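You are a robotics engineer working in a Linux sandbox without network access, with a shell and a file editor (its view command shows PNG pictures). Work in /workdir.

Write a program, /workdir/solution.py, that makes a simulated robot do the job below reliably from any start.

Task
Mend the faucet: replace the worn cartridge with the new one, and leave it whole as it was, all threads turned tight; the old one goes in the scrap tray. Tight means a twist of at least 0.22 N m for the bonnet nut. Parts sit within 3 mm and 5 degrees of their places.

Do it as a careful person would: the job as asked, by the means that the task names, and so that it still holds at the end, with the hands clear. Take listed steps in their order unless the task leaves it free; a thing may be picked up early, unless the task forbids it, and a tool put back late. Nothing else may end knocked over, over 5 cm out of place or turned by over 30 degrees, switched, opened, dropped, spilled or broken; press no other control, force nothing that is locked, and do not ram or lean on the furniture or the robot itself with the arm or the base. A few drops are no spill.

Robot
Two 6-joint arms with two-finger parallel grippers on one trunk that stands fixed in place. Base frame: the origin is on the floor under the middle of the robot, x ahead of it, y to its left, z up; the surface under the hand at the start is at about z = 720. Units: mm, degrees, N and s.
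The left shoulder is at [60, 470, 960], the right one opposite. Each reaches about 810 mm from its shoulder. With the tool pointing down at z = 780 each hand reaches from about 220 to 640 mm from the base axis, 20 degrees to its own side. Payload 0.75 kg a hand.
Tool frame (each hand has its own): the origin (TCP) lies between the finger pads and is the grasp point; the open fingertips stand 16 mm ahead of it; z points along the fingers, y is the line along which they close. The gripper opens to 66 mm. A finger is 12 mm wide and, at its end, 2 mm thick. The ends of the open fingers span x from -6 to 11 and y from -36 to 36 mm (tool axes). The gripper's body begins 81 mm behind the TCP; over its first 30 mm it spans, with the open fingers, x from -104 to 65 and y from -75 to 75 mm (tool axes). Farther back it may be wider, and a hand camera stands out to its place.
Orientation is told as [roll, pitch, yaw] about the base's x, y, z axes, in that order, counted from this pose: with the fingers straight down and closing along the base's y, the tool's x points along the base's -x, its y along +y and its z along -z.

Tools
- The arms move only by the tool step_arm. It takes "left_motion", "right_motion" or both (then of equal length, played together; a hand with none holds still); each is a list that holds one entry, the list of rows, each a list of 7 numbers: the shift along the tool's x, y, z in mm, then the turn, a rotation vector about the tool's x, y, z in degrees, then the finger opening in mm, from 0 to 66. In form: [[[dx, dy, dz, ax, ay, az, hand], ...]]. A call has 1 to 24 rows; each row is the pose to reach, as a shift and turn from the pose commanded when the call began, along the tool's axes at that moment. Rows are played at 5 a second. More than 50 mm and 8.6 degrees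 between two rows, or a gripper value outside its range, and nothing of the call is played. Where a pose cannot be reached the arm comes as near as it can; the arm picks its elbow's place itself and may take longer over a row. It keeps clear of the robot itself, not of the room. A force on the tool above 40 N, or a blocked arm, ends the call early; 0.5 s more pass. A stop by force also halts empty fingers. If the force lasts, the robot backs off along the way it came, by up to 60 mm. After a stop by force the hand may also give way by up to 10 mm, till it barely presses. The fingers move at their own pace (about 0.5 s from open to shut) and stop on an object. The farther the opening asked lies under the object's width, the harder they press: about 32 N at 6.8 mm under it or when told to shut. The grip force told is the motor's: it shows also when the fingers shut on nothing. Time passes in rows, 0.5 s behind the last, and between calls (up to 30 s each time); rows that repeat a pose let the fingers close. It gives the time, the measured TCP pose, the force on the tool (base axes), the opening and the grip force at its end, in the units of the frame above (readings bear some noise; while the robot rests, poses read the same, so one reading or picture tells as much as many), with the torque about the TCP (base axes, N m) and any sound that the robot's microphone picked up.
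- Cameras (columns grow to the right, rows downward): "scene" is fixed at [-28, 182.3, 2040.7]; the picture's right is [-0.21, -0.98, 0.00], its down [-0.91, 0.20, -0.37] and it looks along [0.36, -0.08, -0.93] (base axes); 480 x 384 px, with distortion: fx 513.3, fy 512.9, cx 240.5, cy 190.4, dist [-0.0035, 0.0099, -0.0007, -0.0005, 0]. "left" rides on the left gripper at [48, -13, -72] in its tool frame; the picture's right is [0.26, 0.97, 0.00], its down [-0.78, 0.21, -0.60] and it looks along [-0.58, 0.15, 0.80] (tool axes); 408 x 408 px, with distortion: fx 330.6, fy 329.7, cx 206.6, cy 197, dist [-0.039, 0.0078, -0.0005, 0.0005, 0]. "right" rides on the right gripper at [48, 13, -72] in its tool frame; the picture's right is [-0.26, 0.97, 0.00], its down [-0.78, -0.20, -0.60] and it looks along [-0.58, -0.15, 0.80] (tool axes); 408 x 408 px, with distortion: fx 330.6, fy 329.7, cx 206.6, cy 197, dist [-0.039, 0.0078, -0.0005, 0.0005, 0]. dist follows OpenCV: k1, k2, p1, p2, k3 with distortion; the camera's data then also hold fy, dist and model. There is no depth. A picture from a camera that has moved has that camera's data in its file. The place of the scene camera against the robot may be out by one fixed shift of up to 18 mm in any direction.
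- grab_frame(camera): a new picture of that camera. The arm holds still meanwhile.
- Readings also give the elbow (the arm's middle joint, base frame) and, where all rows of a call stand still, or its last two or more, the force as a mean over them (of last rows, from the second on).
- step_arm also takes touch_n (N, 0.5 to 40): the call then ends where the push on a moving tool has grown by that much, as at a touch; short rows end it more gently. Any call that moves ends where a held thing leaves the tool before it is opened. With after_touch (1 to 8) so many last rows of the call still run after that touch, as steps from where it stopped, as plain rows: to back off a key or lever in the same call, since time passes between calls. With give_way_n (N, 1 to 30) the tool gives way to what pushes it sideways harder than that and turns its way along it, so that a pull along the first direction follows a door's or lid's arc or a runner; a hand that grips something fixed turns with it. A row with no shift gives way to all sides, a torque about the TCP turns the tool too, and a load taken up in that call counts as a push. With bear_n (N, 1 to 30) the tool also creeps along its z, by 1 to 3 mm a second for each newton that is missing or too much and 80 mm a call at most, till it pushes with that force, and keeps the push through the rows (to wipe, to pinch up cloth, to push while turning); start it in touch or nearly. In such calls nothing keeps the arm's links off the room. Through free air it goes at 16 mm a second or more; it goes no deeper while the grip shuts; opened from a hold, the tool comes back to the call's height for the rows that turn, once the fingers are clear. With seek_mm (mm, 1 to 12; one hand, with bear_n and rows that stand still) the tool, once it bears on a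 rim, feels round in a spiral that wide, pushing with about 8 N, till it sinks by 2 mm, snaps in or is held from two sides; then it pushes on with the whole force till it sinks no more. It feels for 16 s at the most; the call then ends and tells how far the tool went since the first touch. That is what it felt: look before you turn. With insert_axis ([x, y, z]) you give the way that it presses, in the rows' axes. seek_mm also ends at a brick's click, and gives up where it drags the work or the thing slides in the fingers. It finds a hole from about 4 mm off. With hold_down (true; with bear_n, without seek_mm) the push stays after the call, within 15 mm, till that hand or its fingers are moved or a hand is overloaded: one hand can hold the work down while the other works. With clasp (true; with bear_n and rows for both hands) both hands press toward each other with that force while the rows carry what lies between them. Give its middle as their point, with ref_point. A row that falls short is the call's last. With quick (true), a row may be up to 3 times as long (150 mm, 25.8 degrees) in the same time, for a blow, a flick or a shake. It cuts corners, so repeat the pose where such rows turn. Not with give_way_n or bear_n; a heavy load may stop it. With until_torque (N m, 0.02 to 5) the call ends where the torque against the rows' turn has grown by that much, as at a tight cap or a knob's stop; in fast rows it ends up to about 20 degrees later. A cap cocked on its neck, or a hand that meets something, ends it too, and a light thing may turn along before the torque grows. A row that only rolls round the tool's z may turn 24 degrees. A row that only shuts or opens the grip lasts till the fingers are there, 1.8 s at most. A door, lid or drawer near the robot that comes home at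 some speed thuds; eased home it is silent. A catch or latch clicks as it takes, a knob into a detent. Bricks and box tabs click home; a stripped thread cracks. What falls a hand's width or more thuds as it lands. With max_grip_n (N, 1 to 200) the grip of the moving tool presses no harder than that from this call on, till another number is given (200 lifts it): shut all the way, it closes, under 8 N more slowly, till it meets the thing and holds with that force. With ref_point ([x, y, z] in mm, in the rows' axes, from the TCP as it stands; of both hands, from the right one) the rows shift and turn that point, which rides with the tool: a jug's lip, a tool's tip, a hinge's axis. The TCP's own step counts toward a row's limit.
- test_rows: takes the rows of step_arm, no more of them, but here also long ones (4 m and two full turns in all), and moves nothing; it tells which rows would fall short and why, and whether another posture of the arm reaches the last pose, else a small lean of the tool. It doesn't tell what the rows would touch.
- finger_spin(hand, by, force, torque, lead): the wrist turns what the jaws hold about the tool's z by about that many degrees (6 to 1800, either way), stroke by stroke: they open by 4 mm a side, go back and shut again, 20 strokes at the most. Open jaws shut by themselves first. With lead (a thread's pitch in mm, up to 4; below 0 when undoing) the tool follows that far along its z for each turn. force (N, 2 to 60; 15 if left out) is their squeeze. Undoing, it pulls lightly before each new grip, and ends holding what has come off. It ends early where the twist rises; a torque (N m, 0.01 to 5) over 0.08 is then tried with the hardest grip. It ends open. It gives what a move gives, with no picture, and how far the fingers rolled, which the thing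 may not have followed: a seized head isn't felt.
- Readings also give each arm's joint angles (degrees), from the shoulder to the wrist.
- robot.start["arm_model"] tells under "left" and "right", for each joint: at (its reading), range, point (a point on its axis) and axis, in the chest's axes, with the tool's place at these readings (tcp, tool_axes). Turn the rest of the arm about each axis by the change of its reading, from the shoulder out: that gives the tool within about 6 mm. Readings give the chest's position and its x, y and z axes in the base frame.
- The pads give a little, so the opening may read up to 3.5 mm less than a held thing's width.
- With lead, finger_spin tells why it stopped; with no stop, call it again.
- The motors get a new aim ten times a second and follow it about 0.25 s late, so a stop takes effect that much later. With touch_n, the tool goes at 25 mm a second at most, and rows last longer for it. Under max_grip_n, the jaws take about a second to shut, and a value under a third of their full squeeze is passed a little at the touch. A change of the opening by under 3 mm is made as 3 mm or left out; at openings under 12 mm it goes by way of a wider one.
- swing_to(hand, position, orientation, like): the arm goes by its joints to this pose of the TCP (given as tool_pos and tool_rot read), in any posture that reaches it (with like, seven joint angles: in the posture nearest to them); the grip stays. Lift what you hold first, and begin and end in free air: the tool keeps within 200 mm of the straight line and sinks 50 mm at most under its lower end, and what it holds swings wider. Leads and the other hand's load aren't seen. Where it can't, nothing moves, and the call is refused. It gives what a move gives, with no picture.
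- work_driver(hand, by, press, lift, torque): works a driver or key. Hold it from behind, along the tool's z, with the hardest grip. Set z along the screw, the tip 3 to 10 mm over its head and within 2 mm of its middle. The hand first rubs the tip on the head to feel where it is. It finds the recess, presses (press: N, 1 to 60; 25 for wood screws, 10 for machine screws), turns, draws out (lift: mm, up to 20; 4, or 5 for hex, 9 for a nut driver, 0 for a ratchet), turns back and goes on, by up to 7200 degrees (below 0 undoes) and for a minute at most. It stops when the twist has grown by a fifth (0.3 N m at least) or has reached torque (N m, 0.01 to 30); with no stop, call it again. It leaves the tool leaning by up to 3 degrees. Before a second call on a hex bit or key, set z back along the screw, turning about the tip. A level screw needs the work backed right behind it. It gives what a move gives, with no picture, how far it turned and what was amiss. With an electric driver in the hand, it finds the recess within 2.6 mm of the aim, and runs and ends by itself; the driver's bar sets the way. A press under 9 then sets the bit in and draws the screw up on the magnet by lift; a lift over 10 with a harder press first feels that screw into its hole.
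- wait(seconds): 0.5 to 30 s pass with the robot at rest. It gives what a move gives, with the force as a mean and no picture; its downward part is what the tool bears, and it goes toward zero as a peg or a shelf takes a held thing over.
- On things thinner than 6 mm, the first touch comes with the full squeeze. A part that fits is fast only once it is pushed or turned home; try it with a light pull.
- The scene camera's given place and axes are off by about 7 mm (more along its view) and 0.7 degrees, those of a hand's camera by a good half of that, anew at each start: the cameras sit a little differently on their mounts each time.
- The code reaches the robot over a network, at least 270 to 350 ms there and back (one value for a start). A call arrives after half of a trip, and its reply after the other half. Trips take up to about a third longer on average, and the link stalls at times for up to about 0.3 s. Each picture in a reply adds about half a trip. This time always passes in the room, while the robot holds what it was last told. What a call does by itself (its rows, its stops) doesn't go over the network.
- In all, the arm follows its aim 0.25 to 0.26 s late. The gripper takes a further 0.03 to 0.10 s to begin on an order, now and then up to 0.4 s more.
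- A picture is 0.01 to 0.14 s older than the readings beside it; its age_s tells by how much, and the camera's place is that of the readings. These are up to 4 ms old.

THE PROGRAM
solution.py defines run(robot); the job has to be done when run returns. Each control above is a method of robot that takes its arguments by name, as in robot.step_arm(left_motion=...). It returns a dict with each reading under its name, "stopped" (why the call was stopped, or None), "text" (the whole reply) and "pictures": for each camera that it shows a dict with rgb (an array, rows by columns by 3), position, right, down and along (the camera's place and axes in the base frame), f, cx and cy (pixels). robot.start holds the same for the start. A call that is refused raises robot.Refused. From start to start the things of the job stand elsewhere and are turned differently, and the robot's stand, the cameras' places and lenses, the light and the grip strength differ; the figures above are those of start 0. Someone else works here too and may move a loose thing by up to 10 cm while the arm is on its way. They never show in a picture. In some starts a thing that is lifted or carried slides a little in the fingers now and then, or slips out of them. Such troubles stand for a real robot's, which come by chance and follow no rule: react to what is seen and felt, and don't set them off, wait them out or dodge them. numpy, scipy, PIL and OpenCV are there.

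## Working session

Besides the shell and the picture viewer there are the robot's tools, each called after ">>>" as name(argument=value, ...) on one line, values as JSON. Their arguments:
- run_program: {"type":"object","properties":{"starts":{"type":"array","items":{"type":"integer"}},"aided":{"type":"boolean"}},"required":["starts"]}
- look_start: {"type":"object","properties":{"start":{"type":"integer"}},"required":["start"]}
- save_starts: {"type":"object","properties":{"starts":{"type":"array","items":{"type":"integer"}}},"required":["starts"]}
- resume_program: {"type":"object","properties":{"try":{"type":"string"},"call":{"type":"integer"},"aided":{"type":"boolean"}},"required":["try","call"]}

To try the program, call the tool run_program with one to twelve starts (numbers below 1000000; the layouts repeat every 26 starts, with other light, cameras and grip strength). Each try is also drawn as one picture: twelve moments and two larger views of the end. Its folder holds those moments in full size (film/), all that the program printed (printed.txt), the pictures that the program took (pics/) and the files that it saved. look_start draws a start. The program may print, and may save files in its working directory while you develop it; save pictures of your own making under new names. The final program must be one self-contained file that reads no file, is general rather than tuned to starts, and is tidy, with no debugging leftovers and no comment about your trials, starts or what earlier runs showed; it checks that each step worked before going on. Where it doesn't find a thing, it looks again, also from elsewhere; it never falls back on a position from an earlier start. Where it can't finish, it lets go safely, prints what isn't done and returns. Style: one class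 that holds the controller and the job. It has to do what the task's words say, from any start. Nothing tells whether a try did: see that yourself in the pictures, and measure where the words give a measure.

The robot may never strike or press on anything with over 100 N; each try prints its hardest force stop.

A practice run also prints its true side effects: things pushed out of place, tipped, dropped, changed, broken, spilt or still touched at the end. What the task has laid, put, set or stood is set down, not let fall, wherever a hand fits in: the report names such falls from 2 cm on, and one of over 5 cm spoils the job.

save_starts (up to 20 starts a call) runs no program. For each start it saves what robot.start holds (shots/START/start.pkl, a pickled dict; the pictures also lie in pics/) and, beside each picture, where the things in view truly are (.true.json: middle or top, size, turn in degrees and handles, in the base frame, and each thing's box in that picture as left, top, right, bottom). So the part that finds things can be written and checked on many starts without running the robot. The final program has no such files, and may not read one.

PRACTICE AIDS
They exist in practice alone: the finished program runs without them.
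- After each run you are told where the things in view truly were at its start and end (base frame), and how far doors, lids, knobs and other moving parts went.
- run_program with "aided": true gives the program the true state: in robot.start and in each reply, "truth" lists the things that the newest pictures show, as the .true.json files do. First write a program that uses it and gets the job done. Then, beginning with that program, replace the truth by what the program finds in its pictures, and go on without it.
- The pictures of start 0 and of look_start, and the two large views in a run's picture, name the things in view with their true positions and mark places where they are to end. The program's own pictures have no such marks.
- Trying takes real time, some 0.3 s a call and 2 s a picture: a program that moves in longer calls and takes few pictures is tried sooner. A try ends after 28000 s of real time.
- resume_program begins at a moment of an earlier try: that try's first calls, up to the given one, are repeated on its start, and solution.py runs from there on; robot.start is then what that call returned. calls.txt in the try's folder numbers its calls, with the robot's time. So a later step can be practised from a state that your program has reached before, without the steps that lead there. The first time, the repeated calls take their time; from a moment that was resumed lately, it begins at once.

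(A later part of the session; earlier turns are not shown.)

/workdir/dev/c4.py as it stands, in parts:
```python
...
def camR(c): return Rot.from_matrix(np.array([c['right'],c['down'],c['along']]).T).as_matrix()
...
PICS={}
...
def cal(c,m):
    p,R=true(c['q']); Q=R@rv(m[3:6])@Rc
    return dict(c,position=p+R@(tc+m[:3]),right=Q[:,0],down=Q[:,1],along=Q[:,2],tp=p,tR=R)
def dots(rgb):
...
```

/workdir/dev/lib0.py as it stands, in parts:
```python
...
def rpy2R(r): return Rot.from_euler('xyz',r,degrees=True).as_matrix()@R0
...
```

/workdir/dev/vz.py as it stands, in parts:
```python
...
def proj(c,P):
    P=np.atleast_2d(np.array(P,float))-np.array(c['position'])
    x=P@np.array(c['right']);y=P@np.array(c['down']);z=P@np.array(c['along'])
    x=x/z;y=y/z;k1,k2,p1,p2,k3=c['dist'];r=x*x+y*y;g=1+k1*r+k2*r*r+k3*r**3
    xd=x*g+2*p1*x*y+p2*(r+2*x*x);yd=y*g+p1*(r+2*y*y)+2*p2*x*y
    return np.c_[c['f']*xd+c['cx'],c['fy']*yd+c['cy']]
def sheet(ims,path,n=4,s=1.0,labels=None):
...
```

```bash
cd /workdir; cat > dev/a9.py <<'E'
from c4 import *
N=[n for n in PICS if n.startswith('3:')]+['4:056','5:067','5:075']
Dt={n:dots(PICS[n]['rgb']) for n in N}
import c4
for use in ('','f','q','fq'):
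    def res(x):
        P=np.array([[420+x[6],50+x[7]+x[9],911+x[8]],[420+x[6],50+x[7]-x[9],911+x[8]]]); out=[]
        for n in N:
            c=dict(PICS[n]); 
            if 'q' in use: c['q']=c['q']+x[13:19]
            c=cal(c,x)
            if 'f' in use: c['f']*=1+x[10]/100; c['fy']*=1+x[10]/100; c['cx']+=x[11]; c['cy']+=x[12]
            out.append((proj(c,P)-Dt[n][:,:2]).ravel())
        return np.r_[np.concatenate(out)/.5,x[6:9]/[.7,.7,3],x[10:13]/5,x[13:19]/1]
    o=least_squares(res,np.r_[np.zeros(9),5.,np.zeros(9)]); print(use,o.x); print(o.fun[:len(N)*4].reshape(-1,4)[:,:2].T*.5); print(np.sqrt(np.diag(np.linalg.inv(o.jac.T@o.jac))))
for n in N: print(n,PICS[n]['q'],cal(PICS[n],o.x)['tp'],PICS[n]['age_s'])
E
cd dev; python a9.py
```

```text
 [ 6.60 -0.98 -5.21  0.12 -0.49 -1.58 -0.10 -0.02 -7.76  5.01  0.00  0.00  0.00  0.00  0.00  0.00  0.00  0.00  0.00]
[[-0.07 -0.20 -0.08  0.48 -0.44 -0.07 -0.20  0.30  0.49 -0.21  0.08  0.22  0.22 -0.23]
 [ 0.39  0.02 -0.20  0.17 -0.01 -0.41 -0.33  0.04 -0.03 -0.27 -0.24  0.26 -0.48 -0.09]]
[ 0.50  0.28  0.62  0.08  0.12  0.19  0.08  0.08  0.74  0.05  5.00  5.00  5.00  1.00  1.00  1.00  1.00  1.00  1.00]
f [ 6.68 -0.94 -5.71  0.02 -0.33 -1.63 -0.10 -0.02 -7.52  5.00  0.35  1.00 -0.39  0.00  0.00  0.00  0.00  0.00  0.00]
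[[-0.08 -0.21 -0.07  0.49 -0.44 -0.07 -0.21  0.32  0.50 -0.17  0.07  0.22  0.22 -0.24]
 [ 0.38  0.02 -0.20  0.18  0.00 -0.40 -0.34  0.05 -0.03 -0.30 -0.20  0.27 -0.48 -0.12]]
[ 0.75  0.32  2.32  0.68  0.76  0.47  0.09  0.08  1.29  0.05  1.57  4.71  4.31  1.00  1.00  1.00  1.00  1.00  1.00]
q [ 6.33 -1.12 -5.21  0.13 -0.37 -1.73  0.11 -0.03 -0.68  5.02  0.00 -0.00  0.00  0.07 -0.90  0.25 -0.17 -0.05  0.00]
[[-0.11 -0.22  0.01  0.41 -0.53 -0.13 -0.13  0.25  0.48 -0.10  0.04  0.14  0.18 -0.19]
 [ 0.32 -0.05 -0.21  0.25  0.11 -0.30 -0.34  0.04 -0.05 -0.02 -0.10  0.39 -0.39 -0.08]]
[ 0.95  1.32  1.30  0.32  0.31  1.04  0.69  0.69  2.78  0.05  5.00  5.00  5.00  0.23  0.33  0.24  0.46  0.22  1.00]
fq [ 6.27 -1.36 -3.39 -0.04 -0.26 -1.88  0.11 -0.05 -0.89  5.04 -0.88  0.85 -1.90  0.05 -1.02  0.31 -0.11 -0.07 -0.00]
[[-0.06 -0.16 -0.04  0.36 -0.53 -0.15 -0.12  0.21  0.43 -0.18  0.07  0.14  0.21 -0.10]
 [ 0.31 -0.05 -0.15  0.25  0.09 -0.23 -0.26  0.00 -0.08  0.07 -0.20  0.37 -0.41  0.02]]
[ 1.08  1.35  2.81  0.78  0.83  1.13  0.69  0.69  2.79  0.06  1.61  4.73  4.41  0.23  0.36  0.25  0.46  0.22  1.00]
3:003 [  49.85   48.72   13.65    0.04  117.54   49.78] [  401.43    59.35  1052.08] 0.044
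3:007 [  49.76   49.29   12.71    0.08  117.86   49.72] [  402.42    59.15  1051.17] 0.025
3:010 [  49.22   50.41   22.32    0.09  107.72   49.17] [ 420.95   45.55  994.09] 0.05
3:014 [ 49.45  45.62  38.35   0.07  96.11  49.62] [ 419.66   44.27  958.60] 0.044
3:017 [ 49.45  44.40  45.40   0.09  90.12  49.12] [ 418.70   45.29  933.56] 0.022
3:021 [  49.41   45.47   32.97    0.02  100.70    4.05] [ 418.99   45.74  987.95] 0.028
3:024 [ 49.38  47.28  32.10  -0.15 101.15 -40.72] [ 420.41   45.32  974.91] 0.024
3:029 [  49.23   47.39   32.78    0.17  101.00   94.30] [ 419.91   46.53  970.31] 0.038
3:032 [ 49.39  45.98  33.02  -0.01 100.68 139.37] [ 419.34   45.88  982.77] 0.021
3:036 [  45.24   55.53   11.22   13.40  115.40   99.19] [  414.57    46.83  1001.66] 0.031
3:040 [  44.94   55.00   14.27   20.55  119.09   80.90] [ 388.67   48.63  998.73] 0.026
4:056 [ 49.30  44.46  45.12   0.39  90.42  49.10] [ 418.91   45.65  934.44] 0.031
5:067 [ 49.76  44.88  48.94   0.05  85.72  49.67] [ 417.78   41.79  910.46] 0.035
5:075 [ 49.66  45.60  50.87   0.03  83.45  49.79] [ 418.19   42.71  893.40] 0.038
```

```bash
cd /workdir/dev; grep -n "left_width\|^rel\| w " ../runs/004_start4/printed.txt | head -20 | cut -c1-220; cat > a10.py <<'E'
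from c4 import *
M=np.array([6.60,-0.98,-5.21,0.12,-0.49,-1.58])
ims=[]
for n,w in zip(['4:005','4:007','4:009','4:012','4:014','4:017'],[66,50,35,20,10,0]):
    c=PICS[n]; im=cv2.resize((255*(c['rgb']/255.)**.5).astype(np.uint8)[80:330,40:400],None,fx=1.8,fy=1.8,interpolation=cv2.INTER_CUBIC)
    ims.append(im)
sheet(ims,'../v/t.png',3,1)
E
python a10.py; cat e2.py | head -30
```

```text
1:rel right t 2.1 p [301.4, -246.5, 1048.3] r [-0.1, 0.2, 0.2] F [7.5, 8.0, 4.0] M [0.1, -0.24, 0.0] w 66.0 0.1 stop None
2:rel left t 4.1 p [300.9, 248.7, 996.9] r [0.5, 0.6, -0.2] F [7.5, -6.9, 3.5] M [0.2, 0.15, 0.03] w 66.0 0.0 stop None
3:rel left t 5.9 p [300.1, 250.0, 996.0] r [0.5, 0.6, -0.2] F [7.1, -7.5, 2.1] M [0.19, 0.13, 0.0] w 66.0 0.0 stop None
4:rel left t 8.4 p [300.4, 249.9, 996.4] r [0.3, 0.4, -0.2] F [6.9, -7.3, 2.4] M [0.18, 0.14, 0.04] w 57.0 0.1 stop None
5:rel left t 10.9 p [299.8, 249.8, 996.4] r [0.1, 0.5, -0.2] F [4.6, -4.1, -0.9] M [-0.02, -0.12, 0.03] w 44.0 0.1 stop None
6:rel left t 13.4 p [299.8, 250.1, 996.4] r [0.2, 0.5, -0.2] F [6.6, -5.5, 0.6] M [0.08, 0.19, 0.03] w 30.0 0.0 stop None
7:rel left t 15.8 p [299.7, 250.3, 996.4] r [0.2, 0.4, -0.2] F [5.0, -4.5, 0.4] M [0.08, 0.22, 0.05] w 12.0 0.1 stop None
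8:rel left t 18.3 p [299.6, 250.5, 996.4] r [0.2, 0.4, -0.2] F [5.1, -4.6, 1.3] M [0.07, 0.17, 0.0] w 0.0 23.9 stop None
9:rel left t 21.0 p [299.6, 250.5, 996.6] r [0.0, 0.5, -0.3] F [0.6, -1.7, -3.1] M [-0.02, -0.12, 0.0] w 65.7 0.1 stop None
10:rel right t 25.5 p [397.5, -151.5, 1004.1] r [-0.6, -30.1, 90.0] F [-10.3, -6.0, -3.2] M [-0.01, -0.14, -0.05] w 66.0 0.1 stop None
11:rel right t 27.3 p [420.8, -100.9, 929.8] r [0.1, -29.9, 90.2] F [-8.5, -8.1, -0.1] M [-0.13, 0.12, 0.14] w 66.0 0.1 stop None
12:rel right t 28.3 p [420.9, -99.8, 930.4] r [0.3, -30.1, 90.1] F [-9.1, -6.4, -0.7] M [-0.02, -0.11, -0.04] w 66.0 0.0 stop None
13:rel right t 30.4 p [423.7, -58.3, 885.9] r [-1.2, -45.4, 90.7] F [3.3, 1.6, 4.4] M [-0.01, 0.14, 0.21] w 66.0 0.1 stop None
14:rel right t 31.4 p [420.1, -59.2, 880.7] r [-0.3, -45.2, 90.0] F [3.0, 1.4, 3.9] M [-0.02, 0.16, 0.21] w 66.0 0.1 stop None
15:rel right t 33.1 p [416.3, -44.0, 854.3] r [1.5, -49.3, 89.0] F [-7.9, -7.7, 2.9] M [0.02, 0.13, 0.24] w 66.0 0.1 stop None
16:rel right t 34.1 p [419.4, -38.4, 859.9] r [0.3, -50.1, 89.9] F [-8.5, -7.2, 3.2] M [-0.06, -0.04, 0.03] w 66.0 0.0 stop None
17:rel right t 36.0 p [420.5, -97.1, 846.1] r [1.1, -49.6, 89.1] F [9.1, 6.7, -5.0] M [-0.19, -0.14, -0.12] w 66.0 0.1 stop None
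18:rel right t 37.1 p [420.3, -99.8, 861.7] r [-0.6, -49.9, 90.5] F [9.5, 5.8, -4.7] M [-0.09, -0.11, -0.23] w 66.0 0.0 stop None
19:rel right t 41.2 p [321.1, -72.5, 841.8] r [-0.9, -9.7, 159.3] F [-8.3, -10.2, -0.1] M [0.21, -0.13, -0.09] w 66.0 0.1 stop None
20:rel right t 42.3 p [320.2, -70.7, 829.5] r [0.2, -9.6, 160.5] F [-7.7, -10.5, 0.8] M [0.14, -0.14, -0.04] w 66.0 0.0 stop None
import sys; sys.path.insert(0,'/workdir/dev')
from lib0 import *
def run(robot):
    b=B(robot)
    try:
        F=np.array([420,50,0.])
        b.go('right',[300,-250,1050],rpy2R([0,0,0]))
        b.go('left',[300,250,1000],rpy2R([0,0,0]))
        for w in (66,57,44,30,12,0,66):
            b.rel('left',[0,0,0],w=w,hold=4); b.pic('left')
        b.go('right',[400,-150,1000],Rz(90)@Ry(-30)@R0)
        for p,t in (([420,-100,930],-30),([420,-60,880],-45),([420,-40,860],-50),([420,-100,860],-50)):
            b.go('right',p,Rz(90)@Ry(t)@R0,it=2); b.pic('right')
        b.go('right',[320,-70,830],Rz(160)@Ry(-10)@R0,it=2); b.pic('right')
        b.go('right',[295,-20,810],Rz(90)@Ry(-30)@R0,it=2); b.pic('right')
        b.go('right',[295,10,810],Rz(90)@Ry(-30)@R0,it=2); b.pic('right')
        b.go('right',[420,-100,880],Rz(90)@Ry(-45)@R0,it=2); b.pic('right')
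        b.go('left',F+[0,0,980],rpy2R([0,0,0]))
        fine(b,'left',F+[0,0,935],rpy2R([0,0,0])); b.pic('left'); b.pic('right')
    finally:
        b.save()
```

View /workdir/v/t.png

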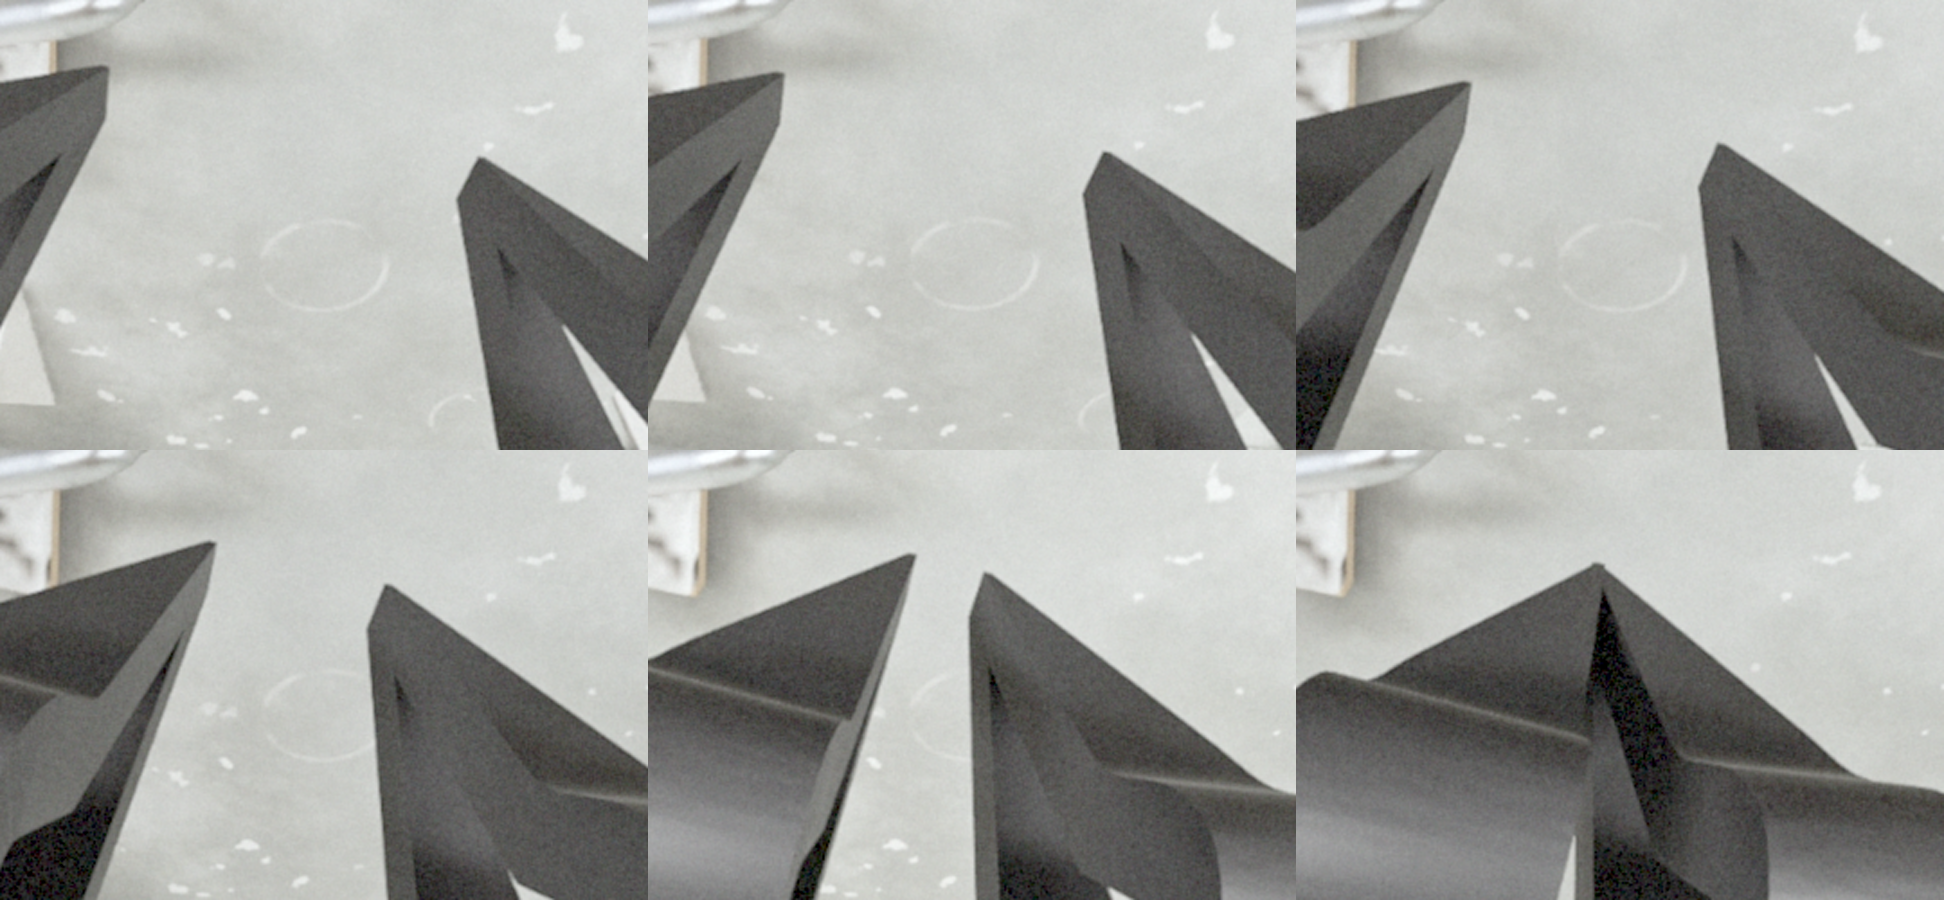

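```bash
cd /workdir/dev; cat > ef.py <<'E'
import numpy as np, cv2
from scipy.spatial.transform import Rotation as Rot
def tensor(rgb):
    im=cv2.GaussianBlur(np.float32(rgb),(0,0),.8)
    gx=cv2.Scharr(im,-1,1,0,scale=1/32); gy=cv2.Scharr(im,-1,0,1,scale=1/32)
    return np.dstack([(gx*gx).mean(2),(gx*gy).mean(2),(gy*gy).mean(2)])
def sample(im,uv):
    sh=uv.shape[:-1]; m=np.float32(uv).reshape(-1,2); n=len(m); pad=(-n)%1024
    m=np.vstack([m,np.zeros((pad,2),np.float32)]).reshape(-1,1024,2)
    o=cv2.remap(im,m,None,cv2.INTER_LINEAR)
    return o.reshape(-1,*im.shape[2:])[:n].reshape(*sh,*im.shape[2:])
def strength(c,uv,n):
    if 'T' not in c: c['T']=tensor(c['rgb'])
    T=sample(c['T'],uv); a=(T[...,0]-T[...,2])*(n[...,0]**2-n[...,1]**2)+4*T[...,1]*n[...,0]*n[...,1]
    return np.sqrt(np.maximum(a,0))
def edges(c,uv,n,reach):
    s=np.arange(-reach-.5,reach+.6,.5); t=n[:,::-1]*[1,-1]
    P=uv[:,None]+s[None,:,None]*n[:,None]
    g=sum(strength(c,P+k*t[:,None],n[:,None]) for k in(-1.2,0,1.2))/3
    g=np.c_[g[:,:1],(g[:,:-2]+2*g[:,1:-1]+g[:,2:])/4,g[:,-1:]]
    a,m,b=g[:,:-2],g[:,1:-1],g[:,2:]
    q=m**2/(m**2+9)
    sc=q*((m>=a)&(m>b))*np.exp(-(s[1:-1]/reach)**2)
    k=sc.argmax(1); i=np.arange(len(k)); a,m,b=a[i,k],m[i,k],b[i,k]
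    return s[1:-1][k]+.25*(a-b)/np.minimum(a-2*m+b,-1e-6),q[i,k]*(sc[i,k]>0)
def normals(u0,u1):
    t=u1-u0; t/=np.linalg.norm(t,axis=-1,keepdims=True)+1e-12; return t[...,::-1]*[1,-1]
def fit(x,sig,shots,reaches=(8,6,4,3,2,2),x0=None,verbose=False):
    """shots(x, ref) -> list of (c, uv, uv2)"""
    x=np.array(x,float); x0=x.copy() if x0 is None else x0; sig=np.array(sig,float); free=np.nonzero(sig>0)[0]
    for reach in reaches:
        ref=x.copy(); S=shots(x,ref); N=[normals(a,b) for c,a,b in S]; M=[edges(c,a,n,reach) for (c,a,b),n in zip(S,N)]
        n=np.vstack(N); d=np.concatenate([m[0] for m in M]); w=np.concatenate([m[1] for m in M]); u=np.vstack([a for c,a,b in S])
        A=[]
        for j in free:
            y=x.copy(); y[j]+=1e-3; A.append(((np.vstack([a for c,a,b in shots(y,ref)])-u)*n).sum(1)/1e-3)
        A=np.array(A).T; dx=np.zeros(len(free))
        for it in range(6):
            r=d-A@dx; ww=w/(1+(r/(reach*(.5 if it<2 else .25)))**2)**2
            H=A.T@(A*ww[:,None])+np.diag(1/sig[free]**2)
            dx=np.linalg.solve(H,A.T@(ww*d)+(x0-x)[free]/sig[free]**2)
        x[free]+=dx
        if verbose: print(reach,len(d),'sup %.2f'%np.mean(w*(abs(r)<1)),'rms %.2f'%np.sqrt((ww*r*r).sum()/ww.sum()))
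    sd=np.zeros(len(x)); sd[free]=np.sqrt(np.diag(np.linalg.inv(H)))
    return x,sd,np.mean(w*(abs(r)<1))
def draw(c,uv,s=2,col=(0,255,0),im=None):
    if im is None: im=cv2.resize(c['rgb'],None,fx=s,fy=s,interpolation=cv2.INTER_CUBIC)
    for u in uv: cv2.circle(im,tuple(np.round(((u+.5)*s-.5)*16).astype(int).tolist()),10,col,-1,cv2.LINE_AA,4)
    return im
E
cat > a11.py <<'E'
from c4 import *; from ef import *
M=np.array([6.60,-0.98,-5.21,0.12,-0.49,-1.58])
V=list(zip(['4:005','4:007','4:009','4:012','4:014'],[66,57,44,30,12]))
def tcam(c,m):
    Q=rv(m[3:6])@Rc; return dict(c,position=tc+m[:3],right=Q[:,0],down=Q[:,1],along=Q[:,2])
for n,w in V: PICS[n]['T']=tensor(PICS[n]['rgb'])
def shots(x,ref):
    S=[]; m=x[:6].copy()
    # whole mount rolled about z (the last joint's offset)
    Z=Rz(x[6])
    for n,w in V:
        c=tcam(PICS[n],m); P=[];Q=[]
        xa,xb,z,th,sa,sy,sb,gap=x[7:15]
        for s in(-1,1):
            y=w/2+gap
            for a,b,k in (([xa,s*(y+th),z],[xa+sa*30,s*(y+th+sy*30),z-30],np.linspace(.1,.75,14)),([xa,s*y,z],[xb,s*y,z],np.linspace(.2,.8,6)),([xb,s*y,z],[xb-sb*50,s*y,z-50],np.linspace(.06,1,20))):
                a=np.array(a);b=np.array(b); P.append(a+k[:,None]*(b-a)); Q.append(a+(k[:,None]+.01)*(b-a))
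        S.append((c,proj(c,np.vstack(P)@Z.T),proj(c,np.vstack(Q)@Z.T)))
    return S
x=np.r_[M,1.5,4.5,-4.5,16,1,.3,.35,.1,0]
x,sd,sup=fit(x,[.01]*6+[3,3,3,3,1,.3,.3,.3,1],shots,(20,14,10,8,6,4,3,2,2),verbose=True); print(x,sd)
sheet([draw(c,a,1.5) for c,a,b in shots(x,x)],'../v/t.png',3)
E
python a11.py
```

```text
20 400 sup 0.61 rms 1.35
14 400 sup 0.62 rms 1.08
10 400 sup 0.63 rms 0.86
8 400 sup 0.63 rms 0.72
6 400 sup 0.63 rms 0.56
4 400 sup 0.64 rms 0.38
3 400 sup 0.63 rms 0.28
2 400 sup 0.61 rms 0.18
2 400 sup 0.62 rms 0.17
[ 6.60 -0.98 -5.21  0.12 -0.49 -1.58 -1.43  7.74 -2.80 15.99  0.59  0.22  0.42  0.15  0.64] [ 0.01  0.01  0.01  0.01  0.01  0.01  0.08  0.25  0.29  0.34  0.50  0.02  0.03  0.01  0.11]
```

View /workdir/v/t.png

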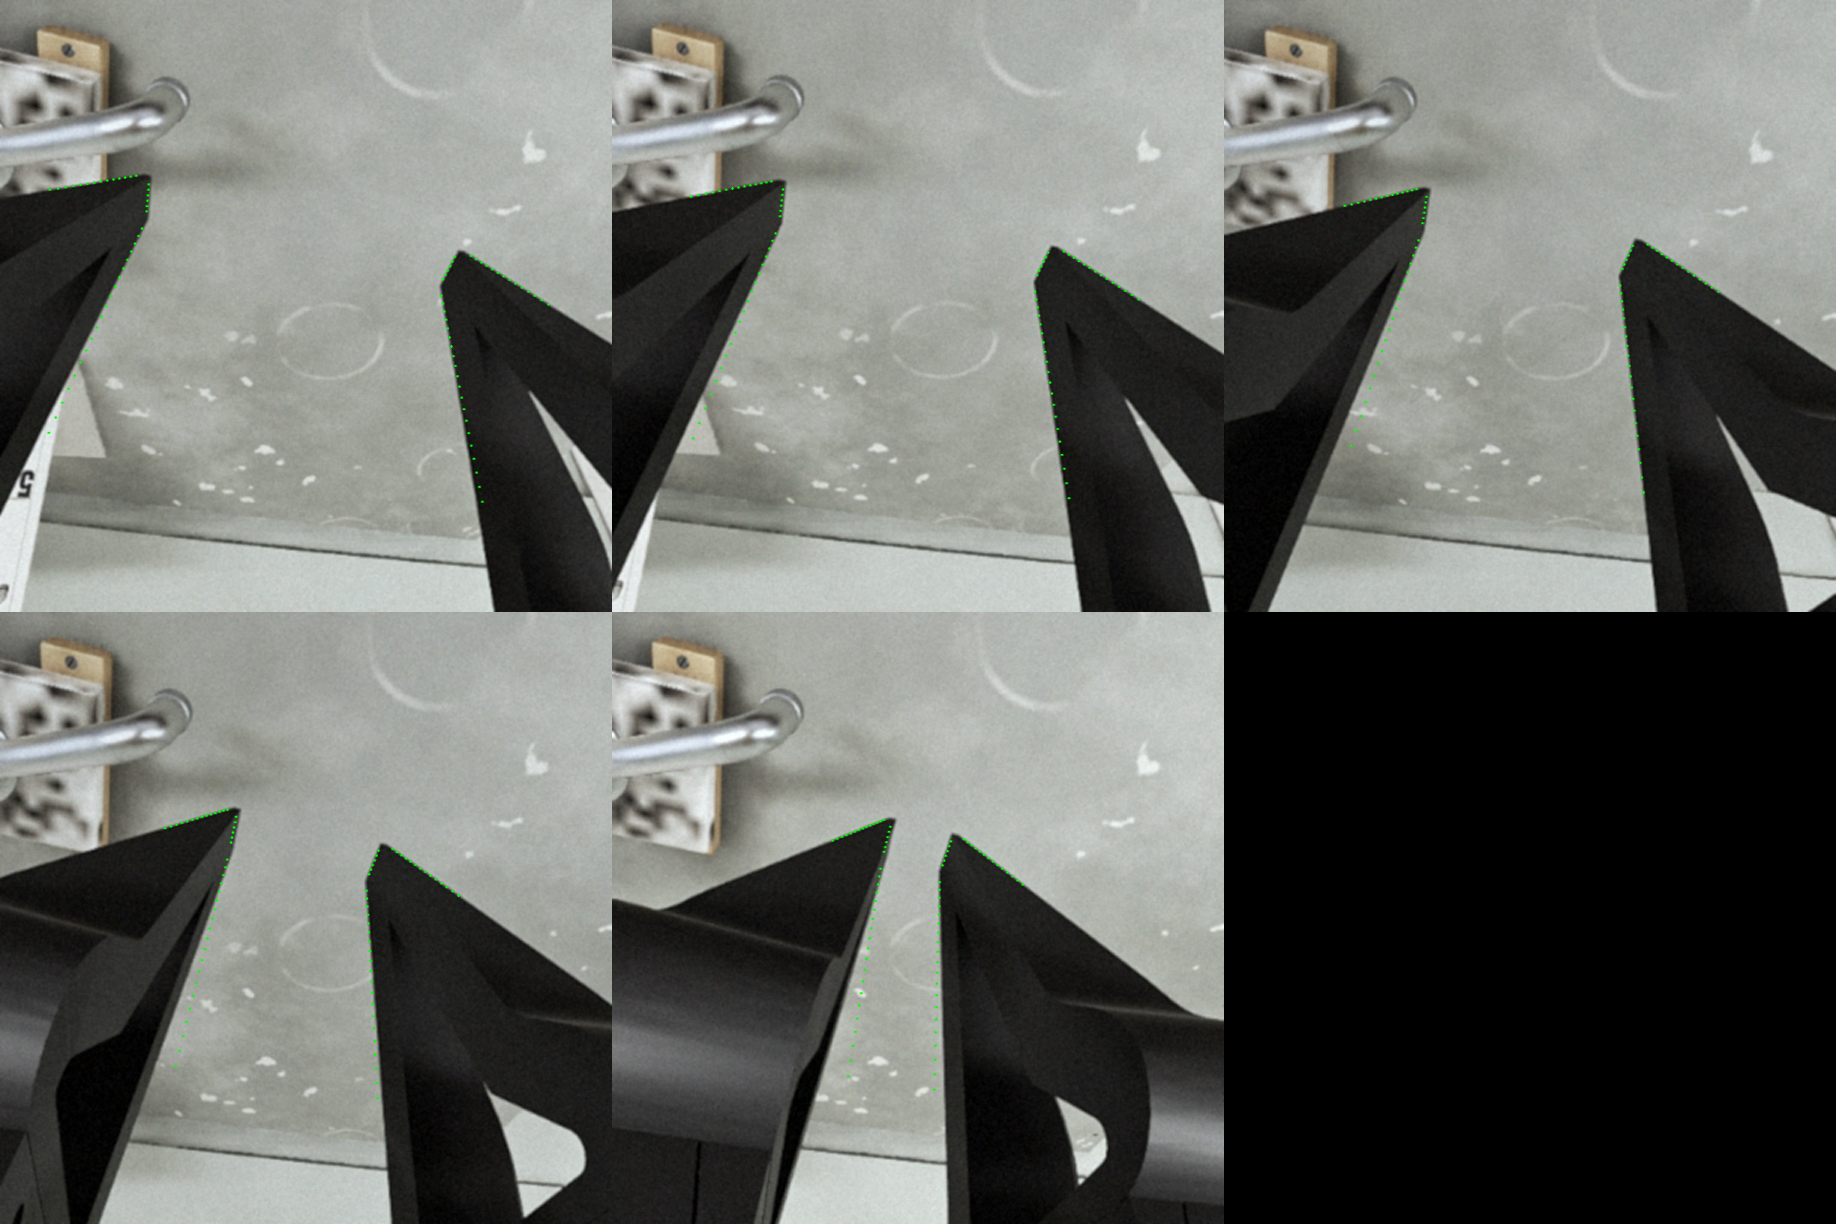

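```bash
cd /workdir/dev; sed -i 's/xa,xb,z,th,sa,sy,sb,gap=x\[7:15\]/xa,xb,z,th,sa,sy,sb,gap,sy2=x[7:16]/; s/\[xb-sb\*50,s\*y,z-50\]/[xb-sb*50,s*(y+sy2*50),z-50]/; s/x=np.r_\[M,1.5,4.5,-4.5,16,1,.3,.35,.1,0\]/x=np.r_[M,-1.4,7,-3,16,1,.2,.42,.3,0,.04]/; s/\[3,3,3,3,1,.3,.3,.3,1\]/[3,3,3,3,1,.3,.3,.3,1,.1]/' a11.py; cat >> a11.py <<'E'
x[6]=0; x[5]-=1.4
y,sd,sup=fit(x,[2,2,2,.4,.4,2,0,3,3,.01,1,.3,.3,.3,1,.1],shots,(20,14,10,8,6,4,3,2,2),verbose=False); print(y,sd,sup)
E
python a11.py
```

```text
20 400 sup 0.98 rms 0.33
14 400 sup 0.99 rms 0.24
10 400 sup 0.99 rms 0.24
8 400 sup 0.99 rms 0.24
6 400 sup 0.99 rms 0.23
4 400 sup 0.99 rms 0.22
3 400 sup 0.99 rms 0.20
2 400 sup 0.98 rms 0.17
2 400 sup 0.98 rms 0.17
[ 6.60 -0.98 -5.21  0.13 -0.49 -1.58 -1.51  8.18 -1.63 14.38  1.77  0.20  0.45  0.34 -0.08  0.10] [ 0.01  0.01  0.01  0.01  0.01  0.01  0.07  0.25  0.20  0.24  0.50  0.02  0.03  0.01  0.06  0.00]
[ 6.80 -0.12 -5.43 -0.06 -0.48 -0.26  0.00  7.94 -1.85 14.38  1.86  0.20  0.44  0.35 -0.02  0.10] [ 1.49  0.25  0.49  0.12  0.38  0.10  0.00  1.50  1.50  0.01  0.48  0.02  0.03  0.01  0.08  0.00] 0.9910759607207996
```

View /workdir/v/t.png

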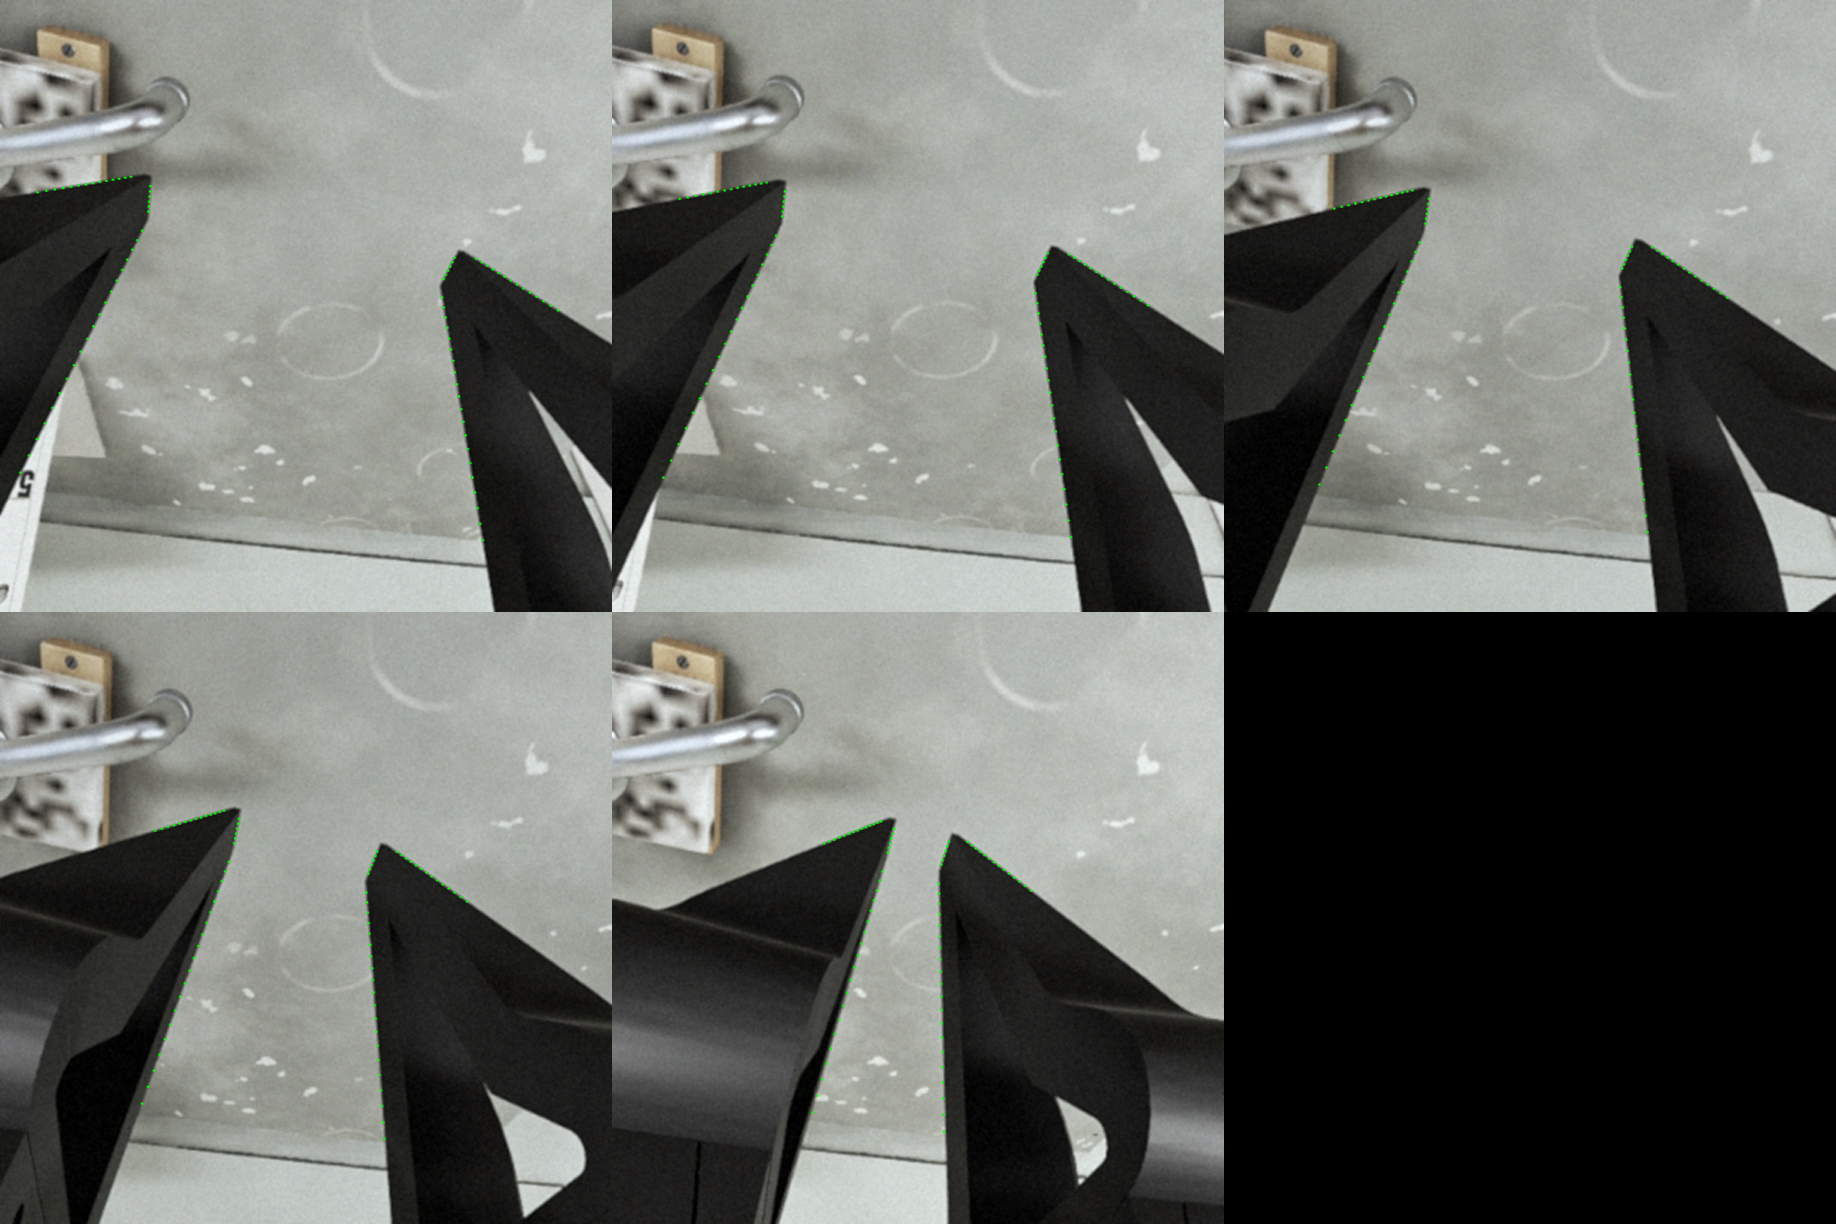

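```bash
cd /workdir/dev; cat > a12.py <<'E'
from c4 import *; from ef import *
G=[7.94,-1.85,14.38,1.86,0.20,0.44,0.35,-0.02,0.10]
def fing(w,g):
    xa,xb,z,th,sa,sy,sb,gap,sy2=g; P=[];Q=[]
    for s in(-1,1):
        y=w/2+gap
        for a,b,k in (([xa,s*(y+th),z],[xa+sa*30,s*(y+th+sy*30),z-30],np.linspace(.1,.75,14)),([xa,s*y,z],[xb,s*y,z],np.linspace(.2,.8,6)),([xb,s*y,z],[xb-sb*50,s*(y+sy2*50),z-50],np.linspace(.06,1,20))):
            a=np.array(a);b=np.array(b); P.append(a+k[:,None]*(b-a)); Q.append(a+(k[:,None]+.01)*(b-a))
    return np.vstack(P),np.vstack(Q)
out={'left':[],'right':[]}
for s in range(40):
    st=pickle.load(open(f'../shots/{s}/start.pkl','rb'))
    for h in out:
        c=st['pictures'][h]; Rt=rpy2R(st[h+'_tool_rot']); t0=Rt.T@(c['position']-st[h+'_tool_pos']); Q0=Rt.T@camR(c); c['T']=tensor(c['rgb'])
        P,Q=fing(st[h+'_width'],G)
        def shots(m,ref):
            R=rv(m[3:6])@Q0; v=dict(c,position=t0+m[:3],right=R[:,0],down=R[:,1],along=R[:,2]); return [(c,proj(v,P),proj(v,Q))]
        x,sd,sup=fit(np.zeros(6),[5,5,5,.5,.5,.5],shots,(30,20,14,10,6,4,3,2))
        out[h].append(np.r_[x,sup,t0,Q0.T@x[:3]])
        if s<8: print(s,h,out[h][-1],c['f'],c['cx'],c['cy'])
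for h in out:
    a=np.array(out[h]); print(h,'sup',np.sort(a[:,6])[:8]); a=a[a[:,6]>.7]; print(len(a),a.mean(0),'\n',a.std(0)); print(sd)
E
python a12.py
```

```text
0 left [  1.61   6.17  -0.85  -0.39   0.12   0.02   0.88  48.13 -12.27 -71.99   6.38   0.53  -0.67] 330.6 206.6 197.0
0 right [ -3.93  -2.60   1.88  -0.04  -0.16  -0.10   0.89  47.72  13.95 -71.44  -1.51   2.45   4.18] 330.6 206.6 197.0
1 left [ -3.59   2.15   2.60   0.07  -0.41  -0.19   0.89  48.20 -12.92 -71.73   1.16   1.68   4.48] 330.6 206.6 197.0
1 right [ -2.12  -0.29  -4.92  -0.02  -0.47   0.34   0.89  47.60  11.15 -71.29   0.26   4.63  -2.69] 330.6 206.6 197.0
2 left [ -0.70  -0.77  -1.24  -0.06  -0.25  -0.05   0.89  48.63 -12.80 -72.07  -0.93   1.13  -0.71] 330.6 206.6 197.0
2 right [ -1.08   1.64 -10.64  -0.10  -0.57  -0.03   0.99  48.68  11.42 -71.40   1.87   6.85  -8.16] 330.6 206.6 197.0
3 left [ -2.65   1.39  -2.09  -0.09  -0.55  -0.05   0.90  48.43 -12.87 -72.20   0.67   3.59   0.06] 330.6 206.6 197.0
3 right [  2.46  -0.30  -6.18  -0.04  -0.38   0.31   0.99  49.38  12.55 -71.68  -0.91   1.84  -6.33] 330.6 206.6 197.0
4 left [  6.72  -0.02  -5.85  -0.00  -0.38  -0.23   0.99  48.03 -12.74 -72.22   1.70  -1.72  -8.57] 330.6 206.6 197.0
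4 right [  1.99   0.76  -3.97   0.10  -0.29   0.16   0.95  47.50  12.30 -71.85   0.23   0.67  -4.45] 330.6 206.6 197.0
5 left [  4.20  -2.80  -4.50  -0.08  -0.25   0.05   0.98  48.98 -12.71 -71.92  -1.64  -1.15  -6.46] 330.6 206.6 197.0
5 right [  4.01  -0.03  -3.23   0.15   0.00  -1.24   0.81  49.00  14.03 -71.52  -1.06  -1.18  -4.90] 330.6 206.6 197.0
6 left [ -2.44   0.68  -0.06  -0.10  -0.06  -0.23   0.95  48.41 -12.31 -72.25   0.04   2.07   1.46] 330.6 206.6 197.0
6 right [ -3.56  -4.40  -2.50  -0.31  -0.27   0.26   0.85  47.70  14.33 -71.55  -3.35   5.16   0.72] 330.6 206.6 197.0
7 left [  3.91  -0.05   1.54  -0.07  -0.32  -0.01   0.94  48.55 -12.86 -72.06   0.94  -3.96  -1.03] 330.6 206.6 197.0
7 right [  2.54   0.81  -2.55   0.31  -0.35  -0.16   0.99  49.82  13.18 -71.49   0.14  -0.61  -3.64] 330.6 206.6 197.0
left sup [ 0.39  0.66  0.82  0.84  0.88  0.88  0.88  0.89]
38 [  0.08   0.34  -2.47  -0.07  -0.30  -0.08   0.94  48.30 -12.77 -72.00   0.35   1.48  -1.98] 
 [ 3.10  2.05  3.99  0.13  0.18  0.22  0.04  0.33  0.27  0.18  2.00  2.08  4.62]
[ 0.31  0.41  0.39  0.23  0.26  0.13]
right sup [ 0.43  0.61  0.75  0.76  0.81  0.83  0.84  0.84]
38 [ -0.06  -0.60  -2.15  -0.02  -0.31  -0.02   0.91  48.07  12.63 -71.56  -0.56   1.45  -1.60] 
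 [ 3.17  2.12  4.05  0.16  0.13  0.37  0.06  1.02  1.04  0.20  2.14  2.56  4.45]
[ 0.31  0.41  0.39  0.23  0.26  0.13]
```

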